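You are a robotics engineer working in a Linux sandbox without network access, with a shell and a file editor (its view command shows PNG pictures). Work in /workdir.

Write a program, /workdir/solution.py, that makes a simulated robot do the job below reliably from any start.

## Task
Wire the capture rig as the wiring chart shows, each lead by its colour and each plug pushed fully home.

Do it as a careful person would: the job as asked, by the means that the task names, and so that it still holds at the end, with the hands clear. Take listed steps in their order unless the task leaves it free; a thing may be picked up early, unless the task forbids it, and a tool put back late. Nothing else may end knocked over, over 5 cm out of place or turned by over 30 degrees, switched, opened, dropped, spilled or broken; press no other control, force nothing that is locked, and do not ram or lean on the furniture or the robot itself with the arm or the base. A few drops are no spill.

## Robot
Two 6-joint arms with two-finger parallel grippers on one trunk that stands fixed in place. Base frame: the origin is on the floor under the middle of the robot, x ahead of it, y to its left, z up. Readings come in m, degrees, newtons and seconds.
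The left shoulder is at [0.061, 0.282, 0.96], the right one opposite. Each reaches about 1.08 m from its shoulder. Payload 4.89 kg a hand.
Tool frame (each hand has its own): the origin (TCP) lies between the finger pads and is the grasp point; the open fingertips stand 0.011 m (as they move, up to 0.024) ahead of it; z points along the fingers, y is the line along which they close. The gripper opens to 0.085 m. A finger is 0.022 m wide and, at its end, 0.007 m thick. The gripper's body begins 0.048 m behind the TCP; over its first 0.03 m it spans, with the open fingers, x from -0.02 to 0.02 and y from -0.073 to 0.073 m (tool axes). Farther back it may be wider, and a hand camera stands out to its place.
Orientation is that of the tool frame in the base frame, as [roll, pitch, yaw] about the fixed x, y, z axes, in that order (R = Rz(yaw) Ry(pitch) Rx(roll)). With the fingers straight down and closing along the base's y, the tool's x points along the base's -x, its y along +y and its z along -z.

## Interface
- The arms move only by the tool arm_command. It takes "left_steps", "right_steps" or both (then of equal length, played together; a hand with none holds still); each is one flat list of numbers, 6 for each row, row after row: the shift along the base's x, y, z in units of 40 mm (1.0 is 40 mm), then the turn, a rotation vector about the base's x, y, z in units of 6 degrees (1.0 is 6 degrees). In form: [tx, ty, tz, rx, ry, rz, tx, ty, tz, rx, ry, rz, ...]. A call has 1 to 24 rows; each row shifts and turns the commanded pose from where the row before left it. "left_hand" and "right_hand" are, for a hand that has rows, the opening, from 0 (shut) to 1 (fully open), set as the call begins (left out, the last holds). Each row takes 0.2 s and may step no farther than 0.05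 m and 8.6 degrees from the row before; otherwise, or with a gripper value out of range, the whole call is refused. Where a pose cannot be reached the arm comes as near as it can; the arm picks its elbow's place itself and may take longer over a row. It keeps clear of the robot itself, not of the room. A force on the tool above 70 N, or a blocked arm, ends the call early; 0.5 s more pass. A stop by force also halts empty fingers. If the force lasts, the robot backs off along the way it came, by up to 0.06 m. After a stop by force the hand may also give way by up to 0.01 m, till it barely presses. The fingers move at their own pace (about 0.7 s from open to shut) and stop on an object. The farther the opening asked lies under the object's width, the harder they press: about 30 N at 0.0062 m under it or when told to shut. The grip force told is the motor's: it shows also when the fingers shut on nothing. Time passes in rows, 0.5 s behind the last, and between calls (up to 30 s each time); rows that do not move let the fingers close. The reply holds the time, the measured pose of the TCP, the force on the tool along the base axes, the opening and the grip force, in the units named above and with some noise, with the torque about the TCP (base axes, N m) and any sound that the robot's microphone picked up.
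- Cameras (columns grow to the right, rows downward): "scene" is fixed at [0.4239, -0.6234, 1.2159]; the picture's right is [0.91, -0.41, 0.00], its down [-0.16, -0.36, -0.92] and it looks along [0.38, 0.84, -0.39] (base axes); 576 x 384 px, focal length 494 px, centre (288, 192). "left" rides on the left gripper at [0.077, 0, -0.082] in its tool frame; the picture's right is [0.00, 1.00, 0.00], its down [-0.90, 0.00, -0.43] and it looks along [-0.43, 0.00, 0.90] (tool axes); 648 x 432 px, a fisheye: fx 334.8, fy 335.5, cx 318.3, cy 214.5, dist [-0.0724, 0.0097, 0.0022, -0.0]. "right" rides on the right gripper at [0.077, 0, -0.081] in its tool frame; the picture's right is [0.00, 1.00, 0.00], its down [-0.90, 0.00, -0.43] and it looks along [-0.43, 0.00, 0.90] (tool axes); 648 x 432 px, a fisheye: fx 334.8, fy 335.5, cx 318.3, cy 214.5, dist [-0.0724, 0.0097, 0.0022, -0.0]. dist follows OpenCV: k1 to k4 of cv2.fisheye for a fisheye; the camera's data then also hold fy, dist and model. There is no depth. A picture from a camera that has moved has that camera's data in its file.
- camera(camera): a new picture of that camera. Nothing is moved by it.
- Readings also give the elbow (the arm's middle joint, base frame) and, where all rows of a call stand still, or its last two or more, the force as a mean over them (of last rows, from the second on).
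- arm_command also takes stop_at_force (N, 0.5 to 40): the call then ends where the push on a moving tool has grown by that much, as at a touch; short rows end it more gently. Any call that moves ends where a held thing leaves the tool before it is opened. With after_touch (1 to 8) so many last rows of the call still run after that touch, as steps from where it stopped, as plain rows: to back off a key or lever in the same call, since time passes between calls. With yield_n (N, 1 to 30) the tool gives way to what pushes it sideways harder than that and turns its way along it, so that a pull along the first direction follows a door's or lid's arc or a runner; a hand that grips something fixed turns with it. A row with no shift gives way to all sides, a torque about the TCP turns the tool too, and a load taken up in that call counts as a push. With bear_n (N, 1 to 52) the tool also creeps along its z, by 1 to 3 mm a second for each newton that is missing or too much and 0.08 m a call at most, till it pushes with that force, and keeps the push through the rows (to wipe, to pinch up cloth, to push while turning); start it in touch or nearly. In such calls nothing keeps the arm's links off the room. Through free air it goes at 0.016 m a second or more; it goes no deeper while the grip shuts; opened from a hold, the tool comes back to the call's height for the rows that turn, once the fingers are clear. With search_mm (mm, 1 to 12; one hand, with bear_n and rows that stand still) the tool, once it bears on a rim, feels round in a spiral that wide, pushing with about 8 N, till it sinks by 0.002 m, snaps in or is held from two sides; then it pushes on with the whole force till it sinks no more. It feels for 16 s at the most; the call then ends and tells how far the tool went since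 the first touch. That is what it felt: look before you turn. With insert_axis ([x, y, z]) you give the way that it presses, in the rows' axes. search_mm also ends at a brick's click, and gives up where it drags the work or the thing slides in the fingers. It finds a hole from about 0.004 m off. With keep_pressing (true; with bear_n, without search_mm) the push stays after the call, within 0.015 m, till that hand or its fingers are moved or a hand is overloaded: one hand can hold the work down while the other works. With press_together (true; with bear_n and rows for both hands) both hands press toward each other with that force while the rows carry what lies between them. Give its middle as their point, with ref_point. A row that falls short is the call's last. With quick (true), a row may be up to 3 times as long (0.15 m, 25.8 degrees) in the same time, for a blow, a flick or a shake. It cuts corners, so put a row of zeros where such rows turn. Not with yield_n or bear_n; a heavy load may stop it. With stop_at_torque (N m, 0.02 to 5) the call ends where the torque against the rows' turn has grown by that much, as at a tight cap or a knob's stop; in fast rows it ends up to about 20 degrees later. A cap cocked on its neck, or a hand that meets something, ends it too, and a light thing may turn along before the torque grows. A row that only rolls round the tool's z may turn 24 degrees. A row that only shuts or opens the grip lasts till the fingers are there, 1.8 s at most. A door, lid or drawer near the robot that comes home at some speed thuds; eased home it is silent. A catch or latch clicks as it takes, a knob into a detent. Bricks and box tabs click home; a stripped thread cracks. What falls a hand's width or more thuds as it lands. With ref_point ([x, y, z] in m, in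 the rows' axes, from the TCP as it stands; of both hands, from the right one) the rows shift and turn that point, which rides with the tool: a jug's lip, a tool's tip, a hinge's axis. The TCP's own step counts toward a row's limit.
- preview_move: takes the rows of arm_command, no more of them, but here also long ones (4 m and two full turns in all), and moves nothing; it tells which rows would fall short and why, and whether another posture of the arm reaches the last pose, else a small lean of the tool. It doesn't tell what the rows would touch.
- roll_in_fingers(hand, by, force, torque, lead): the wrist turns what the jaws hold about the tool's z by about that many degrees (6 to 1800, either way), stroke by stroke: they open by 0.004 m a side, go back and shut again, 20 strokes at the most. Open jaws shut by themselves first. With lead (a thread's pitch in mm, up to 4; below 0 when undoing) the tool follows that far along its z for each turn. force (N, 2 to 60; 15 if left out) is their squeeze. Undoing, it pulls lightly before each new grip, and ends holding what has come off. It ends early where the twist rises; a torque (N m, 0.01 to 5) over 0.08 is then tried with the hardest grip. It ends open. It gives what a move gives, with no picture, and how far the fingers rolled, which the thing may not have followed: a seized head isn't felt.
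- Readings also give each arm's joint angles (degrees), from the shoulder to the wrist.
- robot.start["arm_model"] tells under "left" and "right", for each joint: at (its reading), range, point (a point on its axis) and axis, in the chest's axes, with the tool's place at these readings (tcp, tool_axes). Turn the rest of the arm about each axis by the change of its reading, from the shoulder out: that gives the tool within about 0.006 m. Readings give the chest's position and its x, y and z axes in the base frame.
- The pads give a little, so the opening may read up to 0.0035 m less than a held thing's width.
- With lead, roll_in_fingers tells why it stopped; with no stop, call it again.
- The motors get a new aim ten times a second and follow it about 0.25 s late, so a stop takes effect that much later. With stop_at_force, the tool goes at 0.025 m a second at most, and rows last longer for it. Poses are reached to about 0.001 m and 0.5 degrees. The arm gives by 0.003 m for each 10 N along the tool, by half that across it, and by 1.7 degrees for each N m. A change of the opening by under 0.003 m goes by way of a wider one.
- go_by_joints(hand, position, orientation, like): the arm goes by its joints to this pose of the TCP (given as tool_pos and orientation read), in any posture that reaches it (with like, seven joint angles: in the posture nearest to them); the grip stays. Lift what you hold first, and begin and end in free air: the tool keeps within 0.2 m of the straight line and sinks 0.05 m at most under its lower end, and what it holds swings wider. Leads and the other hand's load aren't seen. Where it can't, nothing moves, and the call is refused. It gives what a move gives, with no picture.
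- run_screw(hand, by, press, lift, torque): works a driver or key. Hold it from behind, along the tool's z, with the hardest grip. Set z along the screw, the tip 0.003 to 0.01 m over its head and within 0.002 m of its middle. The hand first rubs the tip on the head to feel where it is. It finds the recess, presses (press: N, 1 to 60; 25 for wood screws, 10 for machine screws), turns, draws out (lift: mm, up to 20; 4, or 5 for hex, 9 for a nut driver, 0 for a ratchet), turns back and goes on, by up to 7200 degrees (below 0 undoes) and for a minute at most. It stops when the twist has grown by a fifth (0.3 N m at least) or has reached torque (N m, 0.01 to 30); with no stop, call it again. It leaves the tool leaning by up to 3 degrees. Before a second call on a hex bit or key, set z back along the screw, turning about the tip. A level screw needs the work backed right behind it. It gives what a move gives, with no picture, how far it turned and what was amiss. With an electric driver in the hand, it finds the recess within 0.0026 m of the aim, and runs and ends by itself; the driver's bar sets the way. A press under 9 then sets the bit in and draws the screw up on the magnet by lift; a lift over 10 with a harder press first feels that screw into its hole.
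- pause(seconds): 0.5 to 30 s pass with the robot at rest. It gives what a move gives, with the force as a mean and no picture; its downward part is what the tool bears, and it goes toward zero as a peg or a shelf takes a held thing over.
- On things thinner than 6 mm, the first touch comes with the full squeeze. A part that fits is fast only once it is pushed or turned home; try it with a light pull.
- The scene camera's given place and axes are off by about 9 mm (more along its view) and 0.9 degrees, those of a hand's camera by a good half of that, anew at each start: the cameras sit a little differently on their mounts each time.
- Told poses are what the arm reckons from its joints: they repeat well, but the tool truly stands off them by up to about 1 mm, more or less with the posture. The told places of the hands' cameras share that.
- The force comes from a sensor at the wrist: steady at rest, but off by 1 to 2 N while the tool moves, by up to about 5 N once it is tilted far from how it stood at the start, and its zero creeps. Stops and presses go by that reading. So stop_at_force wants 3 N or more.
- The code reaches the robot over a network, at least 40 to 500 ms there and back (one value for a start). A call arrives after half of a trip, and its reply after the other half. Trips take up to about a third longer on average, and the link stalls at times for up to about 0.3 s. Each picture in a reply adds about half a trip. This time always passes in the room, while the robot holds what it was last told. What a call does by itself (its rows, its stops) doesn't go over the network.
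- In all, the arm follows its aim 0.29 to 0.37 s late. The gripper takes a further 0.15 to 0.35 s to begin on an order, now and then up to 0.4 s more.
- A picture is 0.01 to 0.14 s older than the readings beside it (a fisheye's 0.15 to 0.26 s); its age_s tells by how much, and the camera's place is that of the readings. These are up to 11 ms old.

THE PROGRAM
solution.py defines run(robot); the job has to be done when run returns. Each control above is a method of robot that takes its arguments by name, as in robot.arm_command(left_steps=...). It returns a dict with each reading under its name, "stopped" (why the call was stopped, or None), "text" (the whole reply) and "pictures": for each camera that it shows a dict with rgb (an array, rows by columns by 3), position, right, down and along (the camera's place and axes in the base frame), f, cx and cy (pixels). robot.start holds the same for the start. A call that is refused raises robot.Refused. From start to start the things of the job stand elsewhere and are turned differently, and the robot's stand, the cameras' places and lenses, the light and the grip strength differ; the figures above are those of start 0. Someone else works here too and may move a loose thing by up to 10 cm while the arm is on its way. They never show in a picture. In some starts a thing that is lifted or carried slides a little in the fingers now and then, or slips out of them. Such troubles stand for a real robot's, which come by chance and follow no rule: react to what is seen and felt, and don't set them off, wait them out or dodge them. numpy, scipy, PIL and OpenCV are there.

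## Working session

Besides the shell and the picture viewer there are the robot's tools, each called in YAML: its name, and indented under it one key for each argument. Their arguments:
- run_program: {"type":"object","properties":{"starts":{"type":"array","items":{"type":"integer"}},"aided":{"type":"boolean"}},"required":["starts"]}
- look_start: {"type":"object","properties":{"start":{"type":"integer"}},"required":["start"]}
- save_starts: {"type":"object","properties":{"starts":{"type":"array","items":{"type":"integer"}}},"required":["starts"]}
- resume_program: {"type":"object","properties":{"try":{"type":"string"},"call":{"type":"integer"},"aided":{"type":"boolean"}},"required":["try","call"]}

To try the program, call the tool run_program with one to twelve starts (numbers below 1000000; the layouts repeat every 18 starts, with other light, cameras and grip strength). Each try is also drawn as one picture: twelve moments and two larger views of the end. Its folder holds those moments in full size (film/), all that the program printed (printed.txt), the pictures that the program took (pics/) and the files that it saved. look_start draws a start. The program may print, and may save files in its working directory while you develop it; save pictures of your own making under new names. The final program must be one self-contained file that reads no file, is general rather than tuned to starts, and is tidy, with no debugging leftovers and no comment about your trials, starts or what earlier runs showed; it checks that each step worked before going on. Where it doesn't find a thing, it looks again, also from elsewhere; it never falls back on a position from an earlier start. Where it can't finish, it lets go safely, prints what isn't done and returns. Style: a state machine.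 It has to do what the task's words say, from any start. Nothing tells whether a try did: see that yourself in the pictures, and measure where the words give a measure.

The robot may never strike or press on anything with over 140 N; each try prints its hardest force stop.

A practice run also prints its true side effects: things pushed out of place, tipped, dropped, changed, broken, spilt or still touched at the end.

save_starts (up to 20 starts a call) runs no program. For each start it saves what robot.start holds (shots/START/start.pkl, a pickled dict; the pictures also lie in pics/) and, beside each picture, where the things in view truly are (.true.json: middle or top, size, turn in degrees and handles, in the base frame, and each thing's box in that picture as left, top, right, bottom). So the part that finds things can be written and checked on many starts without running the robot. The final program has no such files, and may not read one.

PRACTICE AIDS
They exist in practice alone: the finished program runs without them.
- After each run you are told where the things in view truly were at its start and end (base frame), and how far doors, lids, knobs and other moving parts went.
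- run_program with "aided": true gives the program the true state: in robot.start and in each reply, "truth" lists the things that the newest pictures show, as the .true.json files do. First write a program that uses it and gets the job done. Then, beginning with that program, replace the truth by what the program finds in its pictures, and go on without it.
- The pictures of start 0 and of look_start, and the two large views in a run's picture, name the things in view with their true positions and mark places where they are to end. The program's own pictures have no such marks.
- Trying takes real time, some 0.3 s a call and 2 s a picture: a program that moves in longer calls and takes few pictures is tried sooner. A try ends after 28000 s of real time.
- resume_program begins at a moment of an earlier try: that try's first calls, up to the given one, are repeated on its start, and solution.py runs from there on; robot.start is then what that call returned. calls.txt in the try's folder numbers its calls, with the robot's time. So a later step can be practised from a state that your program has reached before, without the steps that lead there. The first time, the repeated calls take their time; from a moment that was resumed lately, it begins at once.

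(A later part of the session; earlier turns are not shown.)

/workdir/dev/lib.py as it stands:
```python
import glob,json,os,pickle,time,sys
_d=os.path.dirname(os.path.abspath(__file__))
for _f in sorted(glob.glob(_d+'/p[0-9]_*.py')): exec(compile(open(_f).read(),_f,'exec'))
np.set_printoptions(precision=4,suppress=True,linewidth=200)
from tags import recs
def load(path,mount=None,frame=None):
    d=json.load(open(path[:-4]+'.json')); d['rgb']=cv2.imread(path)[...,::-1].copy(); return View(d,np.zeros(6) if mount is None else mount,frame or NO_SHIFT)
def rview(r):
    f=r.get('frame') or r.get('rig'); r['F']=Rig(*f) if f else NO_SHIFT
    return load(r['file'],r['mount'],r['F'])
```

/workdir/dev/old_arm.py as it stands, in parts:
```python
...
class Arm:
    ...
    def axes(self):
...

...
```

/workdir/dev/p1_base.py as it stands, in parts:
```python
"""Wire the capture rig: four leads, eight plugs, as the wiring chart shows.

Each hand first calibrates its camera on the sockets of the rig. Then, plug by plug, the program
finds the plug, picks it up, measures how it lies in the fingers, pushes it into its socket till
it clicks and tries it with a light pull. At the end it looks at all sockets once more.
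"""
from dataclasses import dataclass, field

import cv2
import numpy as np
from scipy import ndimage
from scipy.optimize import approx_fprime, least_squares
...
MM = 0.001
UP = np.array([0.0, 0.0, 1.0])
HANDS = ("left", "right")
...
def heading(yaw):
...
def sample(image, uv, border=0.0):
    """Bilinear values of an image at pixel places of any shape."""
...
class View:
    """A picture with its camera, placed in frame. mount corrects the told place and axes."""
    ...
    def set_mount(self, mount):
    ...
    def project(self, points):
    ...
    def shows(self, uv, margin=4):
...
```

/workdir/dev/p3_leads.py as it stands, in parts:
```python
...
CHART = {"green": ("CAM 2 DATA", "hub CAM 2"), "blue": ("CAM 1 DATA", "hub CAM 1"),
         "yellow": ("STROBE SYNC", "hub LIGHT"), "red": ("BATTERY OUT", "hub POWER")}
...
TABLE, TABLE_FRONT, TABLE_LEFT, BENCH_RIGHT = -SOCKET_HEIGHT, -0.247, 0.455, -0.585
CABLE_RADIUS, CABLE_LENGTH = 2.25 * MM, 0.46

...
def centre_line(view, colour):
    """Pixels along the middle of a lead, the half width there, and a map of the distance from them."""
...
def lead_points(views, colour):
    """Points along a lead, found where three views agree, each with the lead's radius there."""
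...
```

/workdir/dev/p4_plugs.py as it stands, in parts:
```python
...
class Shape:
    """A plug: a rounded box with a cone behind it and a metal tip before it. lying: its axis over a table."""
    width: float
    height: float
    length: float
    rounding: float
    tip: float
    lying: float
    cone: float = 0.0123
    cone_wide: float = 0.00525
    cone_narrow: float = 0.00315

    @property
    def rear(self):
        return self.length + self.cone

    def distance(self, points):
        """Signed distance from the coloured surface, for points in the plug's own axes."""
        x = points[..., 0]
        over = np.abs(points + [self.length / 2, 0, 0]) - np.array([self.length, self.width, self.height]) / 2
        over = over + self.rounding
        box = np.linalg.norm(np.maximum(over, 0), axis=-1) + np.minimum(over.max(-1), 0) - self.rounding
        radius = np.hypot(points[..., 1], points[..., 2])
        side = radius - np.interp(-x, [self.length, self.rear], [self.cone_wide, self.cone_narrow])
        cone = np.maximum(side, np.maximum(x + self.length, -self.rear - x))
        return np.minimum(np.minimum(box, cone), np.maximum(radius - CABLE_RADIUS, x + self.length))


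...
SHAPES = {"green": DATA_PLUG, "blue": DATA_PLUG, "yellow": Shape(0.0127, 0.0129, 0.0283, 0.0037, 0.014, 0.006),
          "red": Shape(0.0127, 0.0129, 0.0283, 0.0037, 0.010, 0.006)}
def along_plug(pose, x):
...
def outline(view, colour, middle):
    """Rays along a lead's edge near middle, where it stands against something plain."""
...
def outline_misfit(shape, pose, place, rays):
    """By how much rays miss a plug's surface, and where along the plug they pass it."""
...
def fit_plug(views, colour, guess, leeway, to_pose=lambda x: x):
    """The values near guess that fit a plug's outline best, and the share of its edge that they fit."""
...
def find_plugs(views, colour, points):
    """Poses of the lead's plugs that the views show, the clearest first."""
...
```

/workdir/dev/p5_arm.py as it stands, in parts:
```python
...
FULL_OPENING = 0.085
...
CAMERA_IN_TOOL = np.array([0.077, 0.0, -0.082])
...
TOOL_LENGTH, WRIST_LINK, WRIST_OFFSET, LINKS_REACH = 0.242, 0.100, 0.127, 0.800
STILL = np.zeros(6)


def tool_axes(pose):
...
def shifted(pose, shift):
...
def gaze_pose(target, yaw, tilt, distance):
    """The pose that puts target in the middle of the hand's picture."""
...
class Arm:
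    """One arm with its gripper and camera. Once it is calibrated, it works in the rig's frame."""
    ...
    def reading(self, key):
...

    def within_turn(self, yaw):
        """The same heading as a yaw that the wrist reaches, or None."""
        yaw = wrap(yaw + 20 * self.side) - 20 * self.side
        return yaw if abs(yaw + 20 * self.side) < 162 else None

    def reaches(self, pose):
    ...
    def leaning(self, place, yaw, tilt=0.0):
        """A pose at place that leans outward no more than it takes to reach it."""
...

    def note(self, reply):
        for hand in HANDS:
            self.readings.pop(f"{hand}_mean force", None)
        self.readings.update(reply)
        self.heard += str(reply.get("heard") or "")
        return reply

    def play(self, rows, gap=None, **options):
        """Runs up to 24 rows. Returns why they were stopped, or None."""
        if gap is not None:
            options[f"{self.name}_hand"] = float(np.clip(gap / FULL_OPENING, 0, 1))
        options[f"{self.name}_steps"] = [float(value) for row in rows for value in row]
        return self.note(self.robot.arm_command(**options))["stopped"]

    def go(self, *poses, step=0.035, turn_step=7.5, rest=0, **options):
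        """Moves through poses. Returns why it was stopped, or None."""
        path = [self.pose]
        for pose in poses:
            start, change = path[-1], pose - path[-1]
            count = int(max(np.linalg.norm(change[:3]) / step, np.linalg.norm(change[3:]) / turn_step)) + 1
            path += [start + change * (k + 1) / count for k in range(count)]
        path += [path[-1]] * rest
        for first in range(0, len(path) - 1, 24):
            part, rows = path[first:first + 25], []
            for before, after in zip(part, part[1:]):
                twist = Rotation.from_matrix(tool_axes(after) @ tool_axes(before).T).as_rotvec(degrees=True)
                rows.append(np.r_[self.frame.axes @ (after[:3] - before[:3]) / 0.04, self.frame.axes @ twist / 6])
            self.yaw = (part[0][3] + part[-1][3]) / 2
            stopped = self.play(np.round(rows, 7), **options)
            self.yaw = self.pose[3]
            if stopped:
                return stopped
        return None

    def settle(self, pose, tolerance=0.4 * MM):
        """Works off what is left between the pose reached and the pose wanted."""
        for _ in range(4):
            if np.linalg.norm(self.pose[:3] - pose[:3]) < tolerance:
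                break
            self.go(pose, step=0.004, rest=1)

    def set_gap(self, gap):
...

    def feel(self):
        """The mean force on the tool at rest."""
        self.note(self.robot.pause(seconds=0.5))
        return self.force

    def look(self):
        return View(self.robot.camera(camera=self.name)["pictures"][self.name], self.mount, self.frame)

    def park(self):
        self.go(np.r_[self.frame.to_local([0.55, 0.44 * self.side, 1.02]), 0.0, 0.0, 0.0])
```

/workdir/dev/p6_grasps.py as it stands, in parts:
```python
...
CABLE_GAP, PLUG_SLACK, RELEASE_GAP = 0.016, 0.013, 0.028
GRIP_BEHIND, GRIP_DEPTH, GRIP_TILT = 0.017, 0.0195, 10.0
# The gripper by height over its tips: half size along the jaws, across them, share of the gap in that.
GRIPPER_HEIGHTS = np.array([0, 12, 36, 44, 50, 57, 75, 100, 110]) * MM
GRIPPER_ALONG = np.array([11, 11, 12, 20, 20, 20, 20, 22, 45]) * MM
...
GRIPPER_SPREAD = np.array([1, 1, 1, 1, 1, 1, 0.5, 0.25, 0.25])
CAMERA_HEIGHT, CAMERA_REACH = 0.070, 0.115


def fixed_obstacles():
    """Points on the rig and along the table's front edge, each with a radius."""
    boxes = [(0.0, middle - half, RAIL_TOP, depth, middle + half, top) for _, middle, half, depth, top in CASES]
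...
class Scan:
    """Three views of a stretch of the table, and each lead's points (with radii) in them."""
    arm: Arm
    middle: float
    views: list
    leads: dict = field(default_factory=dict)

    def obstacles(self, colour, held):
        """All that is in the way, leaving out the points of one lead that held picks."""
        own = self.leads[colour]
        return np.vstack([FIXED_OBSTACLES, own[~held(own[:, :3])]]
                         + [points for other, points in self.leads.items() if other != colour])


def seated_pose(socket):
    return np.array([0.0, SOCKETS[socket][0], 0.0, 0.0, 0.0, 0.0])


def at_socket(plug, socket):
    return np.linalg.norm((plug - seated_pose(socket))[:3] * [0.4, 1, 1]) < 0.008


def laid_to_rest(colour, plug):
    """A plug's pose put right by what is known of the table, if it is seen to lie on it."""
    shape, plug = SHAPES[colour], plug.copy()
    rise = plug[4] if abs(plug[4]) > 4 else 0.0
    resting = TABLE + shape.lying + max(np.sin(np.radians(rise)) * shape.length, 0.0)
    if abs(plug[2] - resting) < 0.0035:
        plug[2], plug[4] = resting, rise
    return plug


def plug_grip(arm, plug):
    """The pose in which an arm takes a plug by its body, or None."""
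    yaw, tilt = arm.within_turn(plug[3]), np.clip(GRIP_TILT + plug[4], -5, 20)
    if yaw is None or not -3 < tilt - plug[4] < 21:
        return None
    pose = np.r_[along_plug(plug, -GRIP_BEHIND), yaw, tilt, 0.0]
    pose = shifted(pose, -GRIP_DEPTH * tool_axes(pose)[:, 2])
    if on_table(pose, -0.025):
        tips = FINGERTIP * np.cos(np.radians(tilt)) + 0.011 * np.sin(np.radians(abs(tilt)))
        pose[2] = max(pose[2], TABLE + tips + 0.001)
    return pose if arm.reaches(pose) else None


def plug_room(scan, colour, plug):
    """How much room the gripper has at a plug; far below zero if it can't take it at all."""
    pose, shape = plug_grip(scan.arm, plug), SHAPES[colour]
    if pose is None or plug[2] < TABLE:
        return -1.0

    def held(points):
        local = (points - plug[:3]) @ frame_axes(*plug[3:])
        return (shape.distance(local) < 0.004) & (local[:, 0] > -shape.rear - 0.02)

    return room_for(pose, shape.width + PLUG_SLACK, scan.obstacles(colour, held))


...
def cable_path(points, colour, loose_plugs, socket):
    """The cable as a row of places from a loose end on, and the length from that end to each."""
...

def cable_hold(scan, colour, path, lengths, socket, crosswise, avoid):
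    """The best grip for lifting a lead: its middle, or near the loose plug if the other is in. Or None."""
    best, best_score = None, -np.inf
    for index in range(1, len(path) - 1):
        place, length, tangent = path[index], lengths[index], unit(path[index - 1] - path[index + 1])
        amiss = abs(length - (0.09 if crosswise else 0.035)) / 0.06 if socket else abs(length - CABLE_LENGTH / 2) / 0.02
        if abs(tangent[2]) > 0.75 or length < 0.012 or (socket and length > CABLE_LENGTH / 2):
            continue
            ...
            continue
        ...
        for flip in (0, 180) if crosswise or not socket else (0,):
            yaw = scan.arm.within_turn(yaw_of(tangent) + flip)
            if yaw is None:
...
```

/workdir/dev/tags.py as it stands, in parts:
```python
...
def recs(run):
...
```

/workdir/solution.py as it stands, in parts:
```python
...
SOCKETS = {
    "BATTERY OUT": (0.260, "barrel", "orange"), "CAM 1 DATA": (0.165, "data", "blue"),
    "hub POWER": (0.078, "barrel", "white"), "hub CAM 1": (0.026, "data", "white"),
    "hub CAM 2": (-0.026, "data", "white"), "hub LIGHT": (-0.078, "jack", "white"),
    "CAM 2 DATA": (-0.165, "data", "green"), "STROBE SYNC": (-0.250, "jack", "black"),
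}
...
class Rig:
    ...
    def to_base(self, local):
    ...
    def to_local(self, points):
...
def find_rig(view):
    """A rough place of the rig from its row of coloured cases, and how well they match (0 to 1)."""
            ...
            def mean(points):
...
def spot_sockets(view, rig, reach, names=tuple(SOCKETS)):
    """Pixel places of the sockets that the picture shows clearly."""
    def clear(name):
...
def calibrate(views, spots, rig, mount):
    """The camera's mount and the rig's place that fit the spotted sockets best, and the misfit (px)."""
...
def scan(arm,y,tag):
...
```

View /workdir/v/a.png

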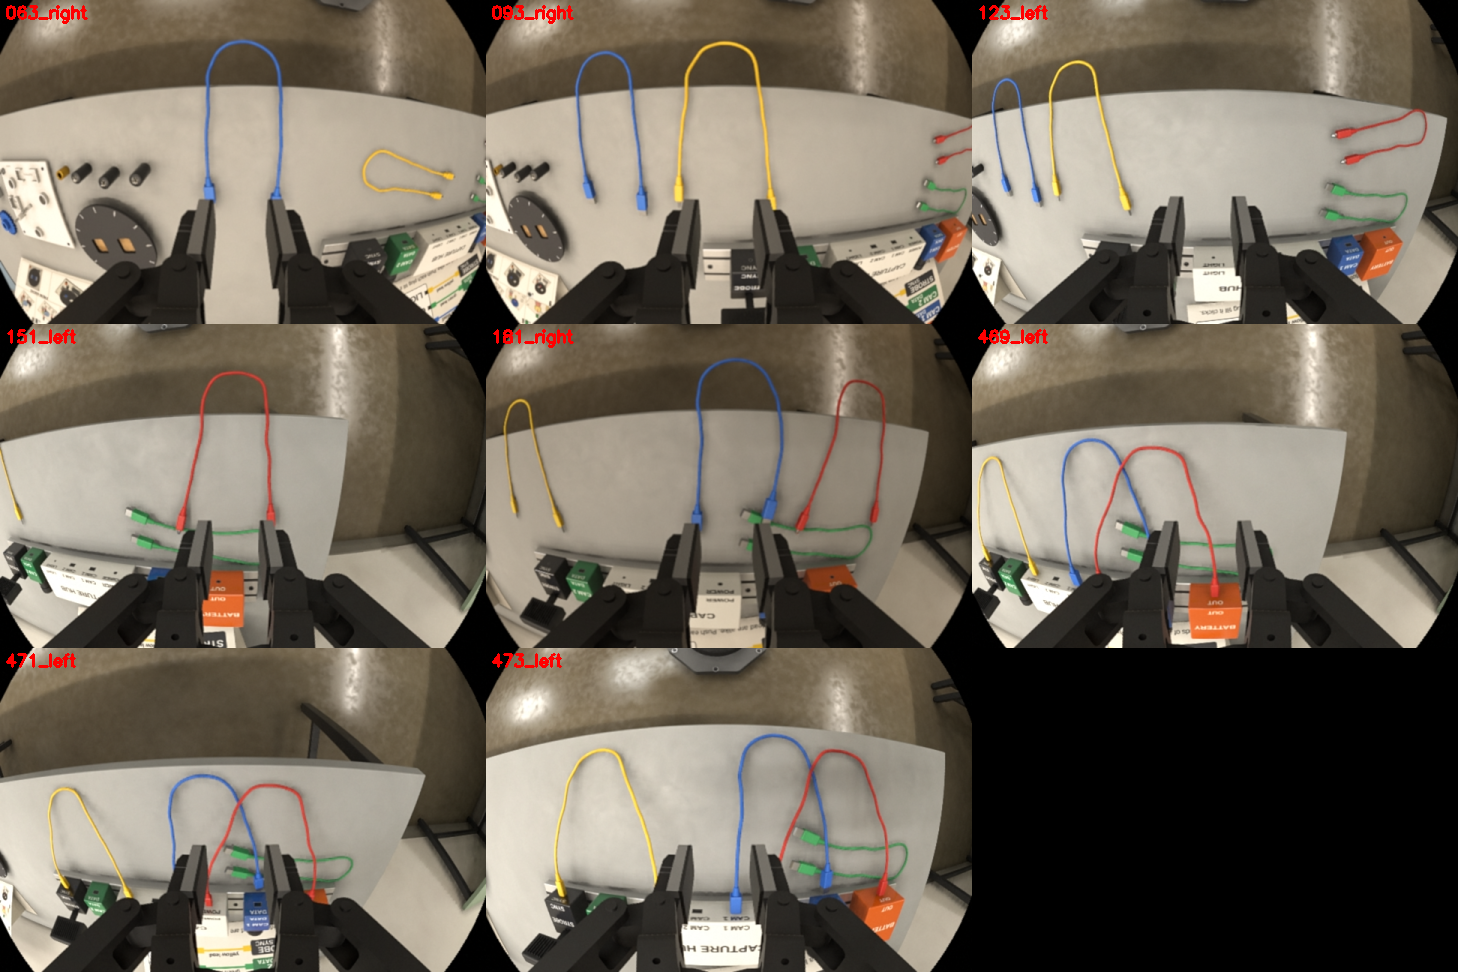

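View /workdir/v/b.png

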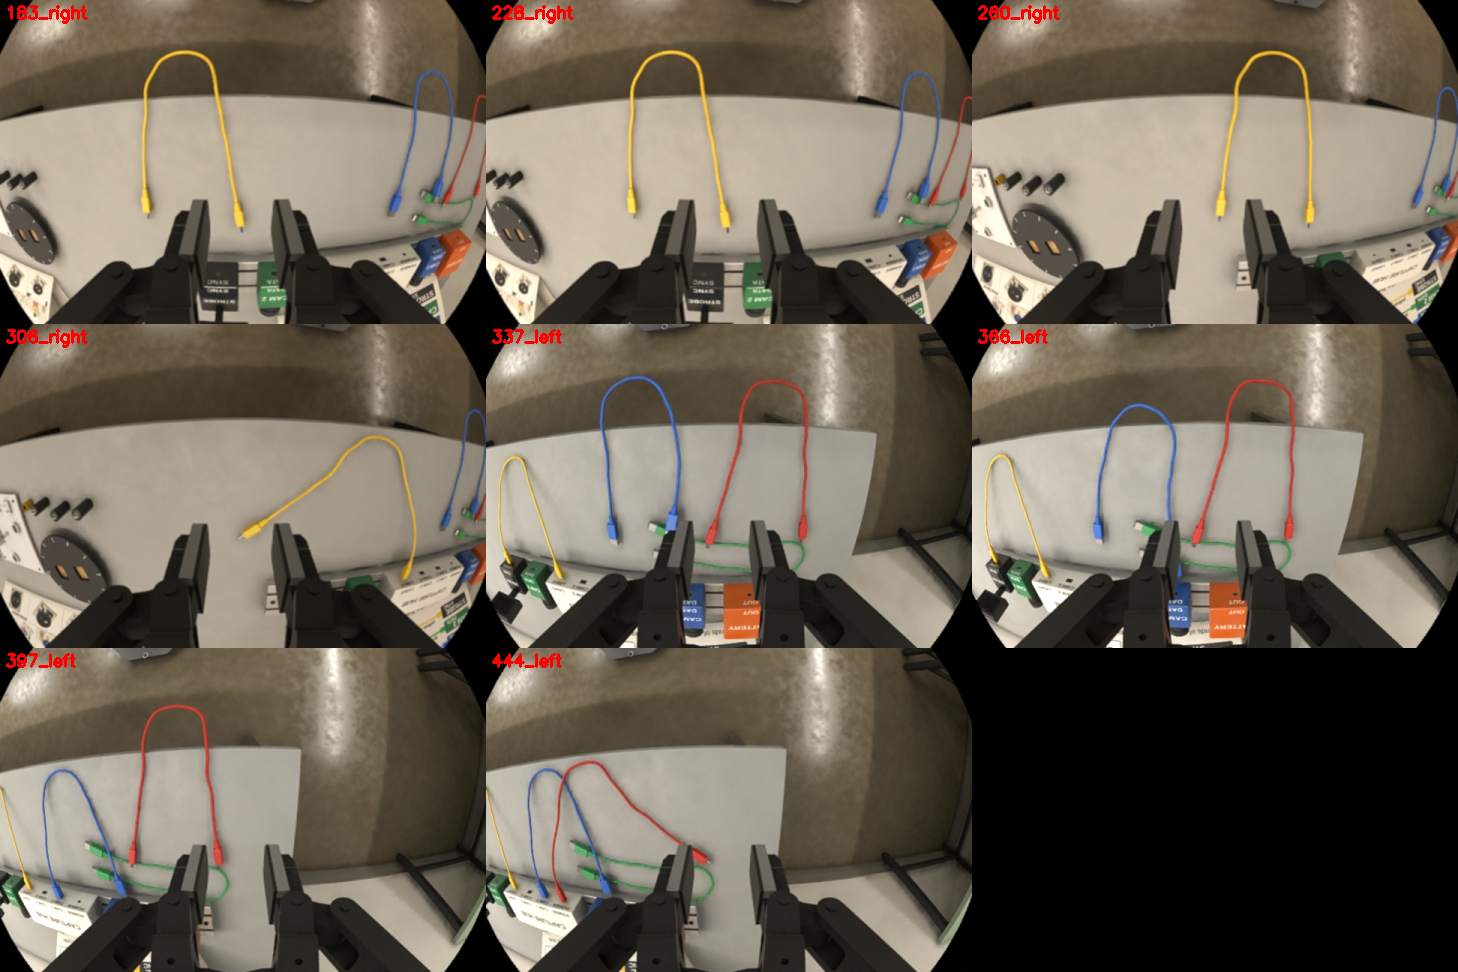

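```bash
cd /workdir/dev
sed -i 's/CABLE_RADIUS, CABLE_LENGTH = 2.25 \* MM, 0.46/CABLE_RADIUS, CABLE_LENGTH = 2.25 * MM, 0.44/' p3_leads.py
python3 - <<'E'
import re
s=open('p1_base.py').read()
doc='''"""Wire the capture rig: four leads, eight plugs, as the wiring chart shows.

Each hand first calibrates its camera on the sockets of the rig. The leads are then sorted: each
is lifted by its middle and laid down in a lane of its own, with its plugs toward the rig. Plug by
plug, a hand then takes the plug, pushes it into its socket till it clicks, and looks whether it
is fully home. At the end all sockets are looked at once more.
"""
from collections import Counter
from dataclasses import dataclass
from enum import Enum, auto
'''
s=doc+s[s.index('\nimport cv2'):]
open('p1_base.py','w').write(s)

s=open('p4_plugs.py').read()
s+='''

def seated_pose(socket):
    return np.array([0.0, SOCKETS[socket][0], 0.0, 0.0, 0.0, 0.0])


def at_socket(plug, socket):
    return np.linalg.norm((plug - seated_pose(socket))[:3] * [0.4, 1, 1]) < 0.008


def standing_out(view, colour, socket):
    """How far a lead's plug stands out of a socket, or None if the picture shows none there."""
    shape, seat = SHAPES[colour], seated_pose(socket)
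    rays = outline(view, colour, along_plug(seat, -shape.rear / 2 - 0.005))
    pixel = np.linalg.norm(seat[:3] - view.place) / view.focal[0]
    gaps, scores = np.arange(-4, 34) * 0.5 * MM, []
    for gap in gaps:
        fits = [outline_misfit(shape, seat + [-gap, aside, 0, 0, 0, 0], view.place, rays) for aside in (-0.7 * MM, 0, 0.7 * MM)]
        scores.append(max(np.exp(-(miss / (0.8 * MM)) ** 2)[where > -shape.rear - 0.018 + gap].sum() for miss, where in fits))
    best = int(np.argmax(scores))
    return float(gaps[best]) if scores[best] * pixel > shape.rear else None
'''
open('p4_plugs.py','w').write(s)

s=open('p5_arm.py').read()
s=s.replace('''            count = int(max(np.linalg.norm(change[:3]) / step, np.linalg.norm(change[3:]) / turn_step)) + 1
''','''            angle = np.hypot(abs(change[3]) + abs(change[5]), change[4])
            count = int(max(np.linalg.norm(change[:3]) / step, angle / turn_step)) + 1
''')
s=s.replace('''    def settle(self, pose, tolerance=0.4 * MM):''','''    def settle(self, pose):''').replace('''        for _ in range(4):
            if np.linalg.norm(self.pose[:3] - pose[:3]) < tolerance:
                break
            self.go(pose, step=0.004, rest=1)
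''','''        for _ in range(2):
            if np.linalg.norm(self.pose[:3] - pose[:3]) > 0.7 * MM:
                self.go(pose, step=0.002, stop_at_force=GENTLE)
''')
s=s.replace('STILL = np.zeros(6)\n','STILL = np.zeros(6)\nGENTLE, SNAGGED, FIRM, HARD = 4, 7, 20, 30\n')
s=s[:s.index('    @property\n    def force')]+s[s.index('    def within_turn'):]
s=s[:s.index('    def feel')]+s[s.index('    def look'):]
s=s[:s.index('    def note')]+s[s.index('    def play'):]
s=s.replace('''        return self.note(self.robot.arm_command(**options))["stopped"]
''','''        reply = self.robot.arm_command(**options)
        self.readings.update(reply)
        self.heard += str(reply.get("heard") or "")
        return reply["stopped"]
''')
s=s.replace('''    def park(self):''','''    def rise(self):
        """Goes straight up, and a little away from the rig, till it is clear of everything."""
        pose = self.pose
        if pose[2] < 0.09:
            self.go(shifted(pose, [-0.01, 0.0, 0.10 - pose[2]]), step=0.02)

    def park(self):''')
open('p5_arm.py','w').write(s)

s=open('p6_grasps.py').read()
s=s[:s.index('def seated_pose')]+s[s.index('def laid_to_rest'):]
s=s.replace('''    arm: Arm
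    middle: float
    views: list
    leads: dict = field(default_factory=dict)
''','''    middle: float
    views: list
    leads: dict
''')
s=s.replace('''

def laid_to_rest''','''
    def loose_plugs(self, colour):
        plugs = [laid_to_rest(colour, plug) for plug in find_plugs(self.views, colour, self.leads[colour])]
        return [plug for plug in plugs
                if abs(plug[1] - self.middle) < SCAN_SPAN and not any(at_socket(plug, socket) for socket in SOCKETS)]


def laid_to_rest''',1).replace('''if other != colour])

\n    def loose''','''if other != colour])

    def loose''')
s=s.replace('def plug_room(scan, colour, plug):','def plug_room(arm, scan, colour, plug):').replace('plug_grip(scan.arm, plug)','plug_grip(arm, plug)')
s=s.replace('def cable_hold(scan, colour,','def cable_hold(arm, scan, colour,').replace('scan.arm.','arm.')
s=s.replace('CAMERA_HEIGHT, CAMERA_REACH = 0.070, 0.115\n','''CAMERA_HEIGHT, CAMERA_REACH = 0.070, 0.115
# Where the camera stands for a scan (x, outward from its middle, z), and how far to each side it holds.
SCAN_PLACES = ((-0.15, 0.12, 0.29), (-0.33, 0.02, 0.25), (-0.24, -0.12, 0.27))
SCAN_SPAN = 0.25
''')
s+='''

def cable_shift(view, colour, hold):
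    """How far to the side of a hold the picture shows the cable, or None if it isn't there."""
    shifts = np.multiply.outer(np.arange(-20, 21) * 0.5 * MM, heading(hold.pose[3] + 90))
    distance = sample(centre_line(view, colour)[2], view.project(hold.stretch + shifts[:, None]), 99.0)
    misfit = np.sort(distance, axis=1)[:, :len(hold.stretch) // 2 + 1].mean(1)
    best = np.argmin(misfit + np.linalg.norm(shifts, axis=1) / 0.004)
    return shifts[best] if misfit[best] < 3.0 else None


def lifting_path(arm, hold, start, top):
    """Poses that peel a lead off the table toward its loose plugs till it hangs in front of the rig."""
    poses = []
    for angle in np.radians([20, 40, 60]):
        place = hold.ends + (start[:3] - hold.ends) * np.cos(angle)
        place[0], place[2] = min(place[0], HANG_X), start[2] + (hold.hanging + 0.015) * np.sin(angle)
        poses.append(arm.leaning(place, start[3]))
    return poses + [arm.leaning(np.r_[poses[-1][:2], max(top, poses[-1][2])], start[3])]


def laying_path(arm, hold, lane):
    """Poses that set a hanging lead on its plugs and lay it down away from the rig."""
    poses = []
    for angle in np.radians([5, 20, 35, 50, 65, 78, 90]):
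        radius = (hold.hanging + 0.022) * (1 - 0.05 * np.sin(2 * angle))
        back = 0.055 + radius * np.sin(angle) + max(0.12 - hold.hanging, 0.0) / 2
        poses.append(arm.leaning(np.array([-back, lane, radius * np.cos(angle) - 0.02]), hold.lay_yaw))
    return poses


@dataclass
class PlugInHand:
    """Where a held plug's tip is in the tool's frame, and the tilt of the tool that levels the plug."""
    tip: np.ndarray
    tilt: float

    @classmethod
    def taken(cls, colour, plug, pose):
        tip = (along_plug(plug, SHAPES[colour].tip) - pose[:3]) @ tool_axes(pose)
        return cls(tip * [1, 0, 1], pose[4] - plug[4])

    def pose_at(self, socket, depth):
        """The tool's pose when the tip is that deep in a socket."""
        pose = seated_pose(socket) + [depth, 0, 0, 0, self.tilt, 0]
        return shifted(pose, -tool_axes(pose) @ self.tip)

    def depth(self, pose):
        return float(pose[0] + tool_axes(pose)[0] @ self.tip)


def next_plug(arm, scan, colour, plugs, sockets, avoid):
    """The loose plug that is best taken next and the socket for it, or None."""
    best, best_score = None, -np.inf
    for plug in plugs:
        room = plug_room(arm, scan, colour, plug)
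        others = [other[1] for other in plugs if other is not plug] or [np.median(scan.leads[colour][:, 1])]
        socket = (max if plug[1] > others[0] else min)(sockets, key=lambda name: SOCKETS[name][0])
        if room < 0 or not arm.reaches(PlugInHand.taken(colour, plug, plug_grip(arm, plug)).pose_at(socket, 0.015)):
            continue
        score = min(room, 0.004) / 0.002 + min(abs(others[0] - SOCKETS[socket][0]), 0.08) / 0.04
        score += 0.2 * (socket == sockets[0]) - 2 * sum(np.linalg.norm(plug[:2] - tried[:2]) < 0.015 for tried in avoid)
        if score > best_score:
            best, best_score = (plug, socket), score
    return best
'''
s=s.replace('GRIP_BEHIND, GRIP_DEPTH, GRIP_TILT = 0.017, 0.0195, 10.0\n','GRIP_BEHIND, GRIP_DEPTH, GRIP_TILT = 0.017, 0.0195, 10.0\nHOVER, HANG_X, CARRY_Z = 0.045, -0.09, 0.058\n')
open('p6_grasps.py','w').write(s)
E
cat > p7_job.py <<'E'


# ---------------------------------------------------------------------------------------------
# The job
# ---------------------------------------------------------------------------------------------

# Where along the rail each lead is laid before it is plugged in, in the order of laying.
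LANES = {"yellow": -0.32, "green": -0.09, "red": 0.32, "blue": 0.09}
SPARE_LANE, LANE_HALF_WIDTH, OVERREACH = -0.48, 0.105, 0.09
LEAD_OF = {socket: colour for colour, sockets in CHART.items() for socket in sockets}
HOME_WITHIN = 2.2 * MM
MOST_SETBACKS, MOST_INSPECTIONS = 12, 4


class State(Enum):
    SURVEY = auto()
    CHOOSE = auto()
    FIND = auto()
    PLAN_CABLE = auto()
    TAKE_CABLE = auto()
    LAY = auto()
    PLAN_PLUG = auto()
    TAKE_PLUG = auto()
    CARRY = auto()
    INSERT = auto()
    PUT_BACK = auto()
    CHECK = auto()
    RECOVER = auto()
    INSPECT = auto()
    FINISH = auto()
    DONE = auto()


def survey(arm):
    """Finds the rig and calibrates an arm's camera on its sockets. Tells whether that worked."""
    for outward, distance in ((0.08, 0.33), (0.0, 0.38), (0.15, 0.36), (0.04, 0.28)):
        arm.go(gaze_pose([0.85, outward * arm.side, 0.79], 0.0, 30.0, distance), gap=FULL_OPENING, rest=2)
        views = [arm.look()]
        rig, score = find_rig(views[0])
        if score < 0.45:
            continue
        spots = [spot_sockets(views[0], rig, 0.02)]
        mount, rig, _ = calibrate(views, spots, rig, np.zeros(6))
        for y, yaw, tilt in ((0.05, -35, 25), (0.05, 0, 5), (0.08, 25, 25), (0.19, 0, 30)):
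            arm.go(gaze_pose(rig.to_base([-0.01, y * arm.side, 0.0]), yaw * arm.side, tilt, 0.22), rest=2)
            views.append(arm.look())
            views[-1].set_mount(mount)
            spots.append(spot_sockets(views[-1], rig, 0.02))
            mount, rig, _ = calibrate(views, spots, rig, mount)
        spots = [spot_sockets(view, rig, 0.003) for view in views]
        mount, rig, misfit = calibrate(views, spots, rig, mount)
        if misfit < 0.7 and sum(map(len, spots)) >= 16:
            arm.mount, arm.frame = mount, rig
            return True
    return False


def middle_of(points):
    return float(np.percentile(points[:, 1], [3, 97]).mean())


class Job:
    """The state machine. Each state is the method of its name, which returns the next state."""

    def __init__(self, robot):
        readings = dict(robot.start)
        self.left, self.right = (Arm(robot, hand, readings) for hand in HANDS)
        self.arm = self.right
        self.known = {colour: np.zeros((0, 4)) for colour in CHART}
        self.unsorted, self.spare_used = list(LANES), False
        self.seated, self.due, self.inspections = set(), [], 0
        self.setbacks, self.missed, self.refused = Counter(), {colour: [] for colour in CHART}, Counter()
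        self.colour = self.lane = self.scan = self.plugs = self.hold = None
        self.plug = self.socket = self.in_hand = None

    def use(self, side):
        """Makes the arm on that side the working one, with the other out of its way."""
        arm = self.left if side > 0 else self.right
        if arm is not self.arm:
            self.arm.park()
            self.arm = arm
        return arm

    def open_sockets(self, colour):
        return [socket for socket in CHART[colour] if socket not in self.seated]

    def take_scan(self, middle):
        """Looks at the table around middle from three places and updates what is known of the leads."""
        arm, views = self.use(middle + 0.03 * self.arm.side), []
        for x, outward, z in SCAN_PLACES:
            tilt = np.degrees(np.arctan2(-x, z - TABLE)) - 38.5
            pose = np.array([x, middle + outward * arm.side, z, 0.0, tilt, 0.0])
            arm.go(arm.leaning(pose[:3] - tool_axes(pose) @ CAMERA_IN_TOOL, 0.0, tilt), gap=FULL_OPENING, rest=2)
            views.append(arm.look())
        self.scan = Scan(middle, views, {colour: lead_points(views, colour) for colour in CHART})
        for colour, new in self.scan.leads.items():
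            old = self.known[colour]
            self.known[colour] = np.vstack([old[np.abs(old[:, 1] - middle) > SCAN_SPAN],
                                            new[np.abs(new[:, 1] - middle) <= SCAN_SPAN]])

    def expect_at(self, lane):
        self.known[self.colour] = np.array([[x, lane + aside, TABLE, CABLE_RADIUS]
                                            for x in np.linspace(-0.3, -0.1, 11) for aside in (-0.055, 0.055)])

    def free_lane(self, near, span, legs):
        """The lane within span of near where legs (offsets from it) keep farthest from other leads."""
        others = np.vstack([points for colour, points in self.known.items() if colour != self.colour])
        taken = np.r_[others[(others[:, 0] > -0.18) & (others[:, 0] < -0.04), 1], TABLE_LEFT + 0.02, BENCH_RIGHT,
                      [SOCKETS[socket][0] for socket in self.seated]]
        lanes = near + np.linspace(-span, span, 33)
        clearance = np.abs(np.add.outer(lanes, legs)[..., None] - taken).min((1, 2))
        return float(lanes[np.argmax(np.minimum(clearance, 0.06) - 0.1 * np.abs(lanes - near))])

    def next_to_sort(self, unsorted):
        """A lead whose lane is free and that lane; else one that is in the way and the spare lane."""
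        def blockers(colour):
            return [other for other in unsorted if other != colour
                    and np.sum(np.abs(self.known[other][:, 1] - LANES[colour]) < LANE_HALF_WIDTH) > 8]

        for colour in unsorted:
            if not blockers(colour):
                return colour, LANES[colour]
        blocker = blockers(unsorted[0])[0]
        if not self.spare_used and middle_of(self.known[blocker]) < 0.05:
            return blocker, SPARE_LANE
        return unsorted[0], LANES[unsorted[0]]

    def setback(self, what, place=None):
        print(f"{self.colour} lead: {what}")
        self.setbacks[self.colour] += 1
        if place is not None:
            self.missed[self.colour].append(place)
        return State.RECOVER

    def holds(self, width):
        return width - 0.0028 < self.arm.gap < width + 0.002

    # -- States ---------------------------------------------------------------------------------

    def survey(self):
        for side in (1, -1):
            if not survey(self.use(side)):
                print("The rig's sockets could not be made out.")
                return State.FINISH
            self.take_scan(0.2 * side)
        return State.CHOOSE

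    def choose(self):
        to_do = [colour for colour in CHART if self.open_sockets(colour) and self.setbacks[colour] < MOST_SETBACKS]
        unsorted = [colour for colour in self.unsorted if self.setbacks[colour] < 4]
        if unsorted:
            self.colour, self.lane = self.next_to_sort(unsorted)
        elif to_do:
            self.colour, self.lane = min(to_do, key=lambda colour: self.setbacks[colour] // 5), None
        else:
            return State.INSPECT
        return State.FIND

    def find(self):
        known = self.known[self.colour]
        for middle in [middle_of(known)] * (len(known) > 0) + [0.0, 0.3, -0.35]:
            for _ in range(2):
                self.take_scan(float(np.clip(middle, -0.45, 0.38)))
                points = self.scan.leads[self.colour]
                if len(points) < 60:
                    break
                middle = middle_of(points)
                if abs(middle - self.scan.middle) < 0.11:
                    self.plugs = self.scan.loose_plugs(self.colour)
                    return State.PLAN_PLUG if self.lane is None else State.PLAN_CABLE
        self.setbacks[self.colour] += 3
        return self.setback("not found")

    def plan_cable(self):
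        colour, sockets = self.colour, self.open_sockets(self.colour)
        anchor = next((socket for socket in CHART[colour] if socket not in sockets), None)
        path, lengths = cable_path(self.scan.leads[colour][:, :3], colour, self.plugs, anchor)
        place = path[0 if anchor else np.argmin(np.abs(lengths - CABLE_LENGTH / 2))]
        side = np.sign(self.lane) if place[1] * np.sign(self.lane) > -0.06 else -np.sign(self.lane)
        self.hold = cable_hold(self.use(side), self.scan, colour, path, lengths, anchor,
                               self.refused[colour] >= 2, self.missed[colour])
        return State.TAKE_CABLE if self.hold else self.setback("no place to take its cable")

    def take_cable(self):
        arm, hold = self.arm, self.hold
        arm.go(shifted(hold.pose, UP * 0.11), shifted(hold.pose, UP * HOVER), gap=CABLE_GAP, rest=2)
        shift = cable_shift(arm.look(), self.colour, hold)
        if shift is None:
            return self.setback("its cable is no longer where it was")
        pose = shifted(hold.pose, shift)
        if arm.go(shifted(pose, UP * 0.025), pose, step=0.0025, stop_at_force=GENTLE):
            if arm.pose[2] > pose[2] + 0.005:
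                return self.setback("the fingers met something over its cable", pose)
            arm.go(shifted(arm.pose, UP * 1.2 * MM))
        arm.set_gap(0.0)
        return State.LAY if self.holds(2 * CABLE_RADIUS) else self.setback("the fingers missed its cable", pose)

    def lay(self):
        arm, hold = self.arm, self.hold
        lane = arm.side * max(arm.side * self.lane, -OVERREACH)
        top = hold.hanging + (0.08 if self.seated else 0.03)
        arc = laying_path(arm, hold, lane)
        stopped = (arm.go(*lifting_path(arm, hold, arm.pose, top), step=0.02, rest=2)
                   or arm.go(arm.leaning(np.array([HANG_X, lane, top]), hold.lay_yaw), step=0.015, turn_step=5, rest=4)
                   or arm.go(*arc[:-1], step=0.012))
        self.expect_at(arm.pose[1])
        if stopped or not self.holds(2 * CABLE_RADIUS):
            return self.setback("its cable slipped out of the fingers")
        arm.go(arc[-1], step=0.005, stop_at_force=GENTLE)
        self.missed[self.colour], self.refused[self.colour] = [], 0
        self.spare_used |= lane == SPARE_LANE
        if lane == LANES[self.colour] and self.colour in self.unsorted:
            self.unsorted.remove(self.colour)
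        return State.RECOVER

    def plan_plug(self):
        colour, sockets = self.colour, self.open_sockets(self.colour)
        arm = self.use(LANES[colour])
        choice = next_plug(arm, self.scan, colour, self.plugs, sockets, self.missed[colour])
        if choice and len(self.missed[colour]) < 3 and self.refused[colour] < 2:
            self.plug, self.socket = choice
            return State.TAKE_PLUG
        self.setback("no plug lies ready to be taken; laying it anew")
        if len(sockets) == 2:
            self.lane = self.free_lane(LANES[colour], 0.06, (-0.055, 0.055))
        else:
            self.lane = self.free_lane(SOCKETS[sockets[0]][0] + 0.03 * arm.side, 0.12, (0.0,))
        return State.PLAN_CABLE

    def take_plug(self):
        arm, shape = self.arm, SHAPES[self.colour]
        pose = plug_grip(arm, self.plug)
        arm.go(shifted(pose, UP * 0.11), shifted(pose, UP * HOVER), gap=shape.width + PLUG_SLACK, rest=2)
        if not at_socket(self.plug, self.socket):
            plug, share = fit_plug([arm.look()], self.colour, self.plug, np.array([0.003, 0.003, 0.0001, 6, 0.3, 1]))
            pose = plug_grip(arm, plug)
            if share < 0.5 or pose is None:
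                return self.setback("its plug is no longer where it was", self.plug)
            self.plug = plug
        if arm.go(shifted(pose, UP * 0.025), pose, step=0.003, stop_at_force=GENTLE):
            if arm.pose[2] > pose[2] + 0.004:
                return self.setback("the fingers met something over its plug", self.plug)
            arm.go(shifted(arm.pose, UP * MM))
        arm.set_gap(0.0)
        if not self.holds(shape.width):
            return self.setback("the fingers missed its plug", self.plug)
        self.in_hand = PlugInHand.taken(self.colour, self.plug, arm.pose)
        return State.INSERT if at_socket(self.plug, self.socket) else State.CARRY

    def carry(self):
        arm, at = self.arm, lambda depth: self.in_hand.pose_at(self.socket, depth)
        lifted = arm.pose
        lifted[0], lifted[2] = min(lifted[0], -0.08), CARRY_Z
        stopped = arm.go(lifted, shifted(at(-0.045), UP * 0.035), at(-0.025), at(-0.010),
                         step=0.012, turn_step=5, stop_at_force=SNAGGED)
        if not self.holds(SHAPES[self.colour].width):
            return self.setback("its plug slipped out of the fingers")
        if stopped:
            self.setback("its plug was held up on the way", self.plug)
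            return State.PUT_BACK
        arm.settle(at(-0.010))
        return State.INSERT

    def insert(self):
        arm, shape = self.arm, SHAPES[self.colour]

        def push(force):
            ahead = shape.tip + 0.008 - self.in_hand.depth(arm.pose)
            arm.go(shifted(arm.pose, [max(ahead, 0.004), 0.0, 0.0]), step=0.002, stop_at_force=force)

        arm.heard = ""
        push(GENTLE)
        if self.in_hand.depth(arm.pose) < 0.004:
            arm.play([STILL] * 3, bear_n=FIRM, search_mm=5, insert_axis=arm.frame.axes[:, 0].tolist())
        for force in (FIRM, HARD):
            if "snap" not in arm.heard and self.in_hand.depth(arm.pose) > 0.003:
                push(force)
        if not self.holds(shape.width):
            return self.setback("its plug slipped out of the fingers")
        if "snap" not in arm.heard and self.in_hand.depth(arm.pose) < shape.tip - 0.003:
            self.refused[self.colour] += 1
            self.setback(f"its plug would not go into {self.socket}")
            return State.PUT_BACK
        arm.set_gap(RELEASE_GAP)
        arm.rise()
        self.due.insert(0, self.socket)
        return State.CHECK

    def put_back(self):
        arm, plug = self.arm, self.plug
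        if at_socket(plug, self.socket):
            plug = np.array([-0.09, plug[1], TABLE + SHAPES[self.colour].lying, 0.0, 0.0, 0.0])
        down, back = plug_grip(arm, plug), arm.pose
        back[0] = min(back[0], -0.075)
        arm.go(back, step=0.005, stop_at_force=FIRM)
        arm.go(np.r_[back[:2], CARRY_Z, back[3:]], np.r_[down[:2], CARRY_Z, down[3:]], step=0.012, stop_at_force=SNAGGED)
        arm.go(np.r_[arm.pose[:2], down[2], arm.pose[3:]], step=0.004, stop_at_force=GENTLE)
        return State.RECOVER

    def check(self):
        """Looks at the next socket that is due, from up to three sides: is its plug fully home?"""
        self.socket = self.due.pop(0)
        self.colour, seat = LEAD_OF[self.socket], seated_pose(self.socket)
        arm, gaps = self.use(seat[1]), []
        for yaw in (0.0, -25.0, 25.0):
            arm.go(gaze_pose(along_plug(seat, -0.025), yaw * arm.side, 8.0, 0.21), rest=2)
            gaps += [gap for gap in [standing_out(arm.look(), self.colour, self.socket)] if gap is not None]
            if gaps and gaps[-1] < HOME_WITHIN:
                self.seated.add(self.socket)
                self.missed[self.colour], self.refused[self.colour] = [], 0
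                return State.CHECK if self.due else State.CHOOSE
        self.seated.discard(self.socket)
        self.setback(f"no plug is fully home in {self.socket}")
        if gaps and self.setbacks[self.colour] < MOST_SETBACKS:
            self.plug = shifted(seat, [-np.median(gaps), 0.0, 0.0])
            return State.TAKE_PLUG
        return State.RECOVER

    def recover(self):
        """Lets go of whatever is in the fingers and takes the hand clear."""
        if self.arm.gap < RELEASE_GAP - 0.004:
            self.arm.set_gap(RELEASE_GAP)
        self.arm.rise()
        return State.CHECK if self.due else State.CHOOSE

    def inspect(self):
        """Has all sockets looked at, till a whole round finds nothing to mend."""
        mended = sum(self.setbacks.values())
        if not self.seated or self.inspections == MOST_INSPECTIONS or mended == self.inspected_at:
            return State.FINISH
        self.inspections, self.inspected_at = self.inspections + 1, mended
        self.due = [socket for socket in SOCKETS if socket in self.seated][::int(self.arm.side)]
        return State.CHECK

    def finish(self):
        self.arm.park()
        for socket, colour in LEAD_OF.items():
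            if socket not in self.seated:
                print(f"Not done: the {colour} lead is not plugged into {socket}.")
        if len(self.seated) == len(SOCKETS):
            print("All eight plugs are home.")
        return State.DONE


def run(robot):
    job, state = Job(robot), State.SURVEY
    while state is not State.DONE:
        state = getattr(job, state.name.lower())()
E
sed -i 's/self.seated, self.due, self.inspections = set(), \[\], 0/self.seated, self.due, self.inspections, self.inspected_at = set(), [], 0, None/' p7_job.py
cat > debug.py <<'E'


# ---- development wrapper ----
import pickle, time
_LOG = open('log.txt', 'w')
np.set_printoptions(precision=4, suppress=True, linewidth=200)
_REC, _TAG, _TRUTH, _N = [], ['survey'], [None], [0]
def log(*a): print(*a, file=_LOG, flush=True)
def _look(self):
    rep = self.robot.camera(camera=self.name); _N[0] += 1; _TRUTH[0] = rep.get('truth')
    _REC.append(dict(tag=_TAG[0], hand=self.name, mount=self.mount.copy(), truth=_TRUTH[0], pose=self.pose, gap=self.gap, frame=(self.frame.origin, self.frame.yaw)))
    pickle.dump(_REC, open('rec.pkl', 'wb'))
    return View(rep['pictures'][self.name], self.mount, self.frame)
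Arm.look = _look
_play = Arm.play
def _play2(self, rows, gap=None, **o):
    h = self.heard; s = _play(self, rows, gap, **o); _N[0] += 1
    if s or self.heard != h: log('    call', _N[0], 'stop:', (s or '')[:110], '| heard', self.heard[len(h):], self.pose, 'gap', self.gap, 'F', self.reading('ft_force'))
    return s
Arm.play = _play2
_go = Arm.go
def _go2(self, *p, **o):
    s = _go(self, *p, **o); e = self.pose - p[-1]
    if not s and (np.linalg.norm(e[:3]) > 0.003 or np.abs(e[3:]).max() > 1.5): log('    SHORT', _N[0], p[-1], e)
    return s
Arm.go = _go2
def _spy(name, show):
    f = globals()[name]
    def g(*a, **k):
        r = f(*a, **k); log('    ' + name, show(r, *a)); return r
    globals()[name] = g
_spy('standing_out', lambda r, *a: r); _spy('cable_shift', lambda r, *a: r); _spy('plug_room', lambda r, *a: (round(r, 4), a[3]))
_spy('cable_path', lambda r, *a: (len(r[0]), r[0][0], r[0][-1], r[1][[0, -1]]))
_scan = Job.take_scan
def _scan2(self, middle):
    t = _TAG[0]; _TAG[0] = f'scan {self.colour} {middle:.3f}'; log('    scan', round(middle, 3), 'rec', len(_REC)); _scan(self, middle); _TAG[0] = t
    log('     ', {c: len(p) for c, p in self.scan.leads.items()})
Job.take_scan = _scan2
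def _true(job):
    return [(job.arm.frame.to_local(t['centre']), t.get('yaw'), t.get('tilt')) for t in _TRUTH[0] or [] if t['name'] == f'{job.colour} plug']
def _wrap(name):
    f = getattr(Job, name)
    def g(self):
        _TAG[0] = f'{name} {self.colour} {self.socket}'; t = time.process_time(); n = _N[0]; r = f(self)
        extra = {'survey': lambda: [(a.frame.origin, a.frame.yaw, a.mount) for a in (self.left, self.right)], 'choose': lambda: (self.colour, self.lane), 'find': lambda: (self.plugs, _true(self)),
                 'plan_cable': lambda: self.hold and (self.hold.pose, round(self.hold.hanging, 3), self.hold.lay_yaw, self.lane), 'take_cable': lambda: (self.arm.pose, self.arm.gap),
                 'plan_plug': lambda: (self.socket, self.plug), 'take_plug': lambda: (self.plug, self.arm.gap, self.in_hand), 'check': lambda: self.socket,
                 'insert': lambda: self.arm.heard}.get(name, lambda: '')()
        log(f'[{n}-{_N[0]} t={self.arm.readings["clock"]:.0f} cpu={time.process_time() - t:.1f}]', name, self.arm.name, '->', r.name, extra); return r
    setattr(Job, name, g)
for _s in State:
    if _s is not State.DONE: _wrap(_s.name.lower())
_setback = Job.setback
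def _setback2(self, what, place=None):
    log('  SETBACK', self.colour, what); return _setback(self, what, place)
Job.setback = _setback2
E
cat > build.sh <<'E'
#!/bin/bash
cd /workdir/dev; cat p[0-9]_*.py "$@" > ../solution.py; python3 -m py_compile ../solution.py && wc -l ../solution.py
E
chmod +x build.sh
cat > t12.py <<'E'
import sys; sys.path.insert(0,'dev')
from lib import *
for run in sys.argv[1:]:
    for r in recs(run):
        if r['tag'].startswith(('end','check','scan')) and r['truth']:
            v=rview(r); o=[]
            for s,c in LEAD_OF.items():
                if abs(SOCKETS[s][0]-v.place[1])>0.13: continue
                T=[r['F'].to_local(t['centre']) for t in r['truth'] if t['name']==c+' plug']; T=[t for t in T if abs(t[1]-SOCKETS[s][0])<0.01 and abs(t[2])<0.006]
                g=standing_out(v,c,s)
                if T or g is not None: o.append(f"{s}:{None if g is None else round(g*1e3,1)}/{round(T[0][0]*1e3,1) if T else None}")
            if o: print(r['file'][-14:],*o)
E
cd ..; sed -n '/class Scan/,/def laid_to_rest/p' dev/p6_grasps.py; time python3 dev/t12.py runs/007_start2 runs/008_start3
```

```text
class Scan:
    """Three views of a stretch of the table, and each lead's points (with radii) in them."""
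    middle: float
    views: list
    leads: dict

    def obstacles(self, colour, held):
        """All that is in the way, leaving out the points of one lead that held picks."""
        own = self.leads[colour]
        return np.vstack([FIXED_OBSTACLES, own[~held(own[:, :3])]]
                         + [points for other, points in self.leads.items() if other != colour])

    def loose_plugs(self, colour):
        plugs = [laid_to_rest(colour, plug) for plug in find_plugs(self.views, colour, self.leads[colour])]
        return [plug for plug in plugs
                if abs(plug[1] - self.middle) < SCAN_SPAN and not any(at_socket(plug, socket) for socket in SOCKETS)]


def laid_to_rest(colour, plug):
/310_right.png hub LIGHT:None/-12.2
s/341_left.png hub LIGHT:None/-13.1
s/370_left.png hub LIGHT:None/-13.1
s/401_left.png hub CAM 1:0.5/-13.9
s/448_left.png hub CAM 1:0.0/-13.9 hub POWER:None/-14.8
s/469_left.png BATTERY OUT:None/-14.3
s/471_left.png hub CAM 1:None/-13.9 BATTERY OUT:None/-14.3 hub POWER:None/-14.8
s/473_left.png hub CAM 1:-0.5/-13.9 hub LIGHT:None/-13.1 hub POWER:None/-14.8
/226_right.png CAM 2 DATA:None/-12.1
/228_right.png CAM 2 DATA:None/-12.1
/260_right.png CAM 2 DATA:None/-12.1
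/262_right.png CAM 2 DATA:-0.5/-12.1 hub CAM 2:0.5/-13.5
/308_right.png CAM 2 DATA:None/-12.1
/310_right.png CAM 2 DATA:-0.5/-12.1 hub CAM 2:0.5/-13.5 hub LIGHT:None/-12.4
s/341_left.png hub CAM 2:0.0/-13.6 hub LIGHT:None/-12.5
s/371_left.png hub CAM 2:0.0/-13.6 hub LIGHT:None/-12.5
s/449_left.png hub POWER:None/-15.6
s/474_left.png BATTERY OUT:None/-15.6
s/476_left.png BATTERY OUT:None/-15.6 hub POWER:0.5/-15.6
s/478_left.png hub CAM 2:0.0/-13.6 hub LIGHT:None/-12.5 hub POWER:None/-15.6
real	0m14.144s
user	0m13.899s
sys	0m0.253s
```

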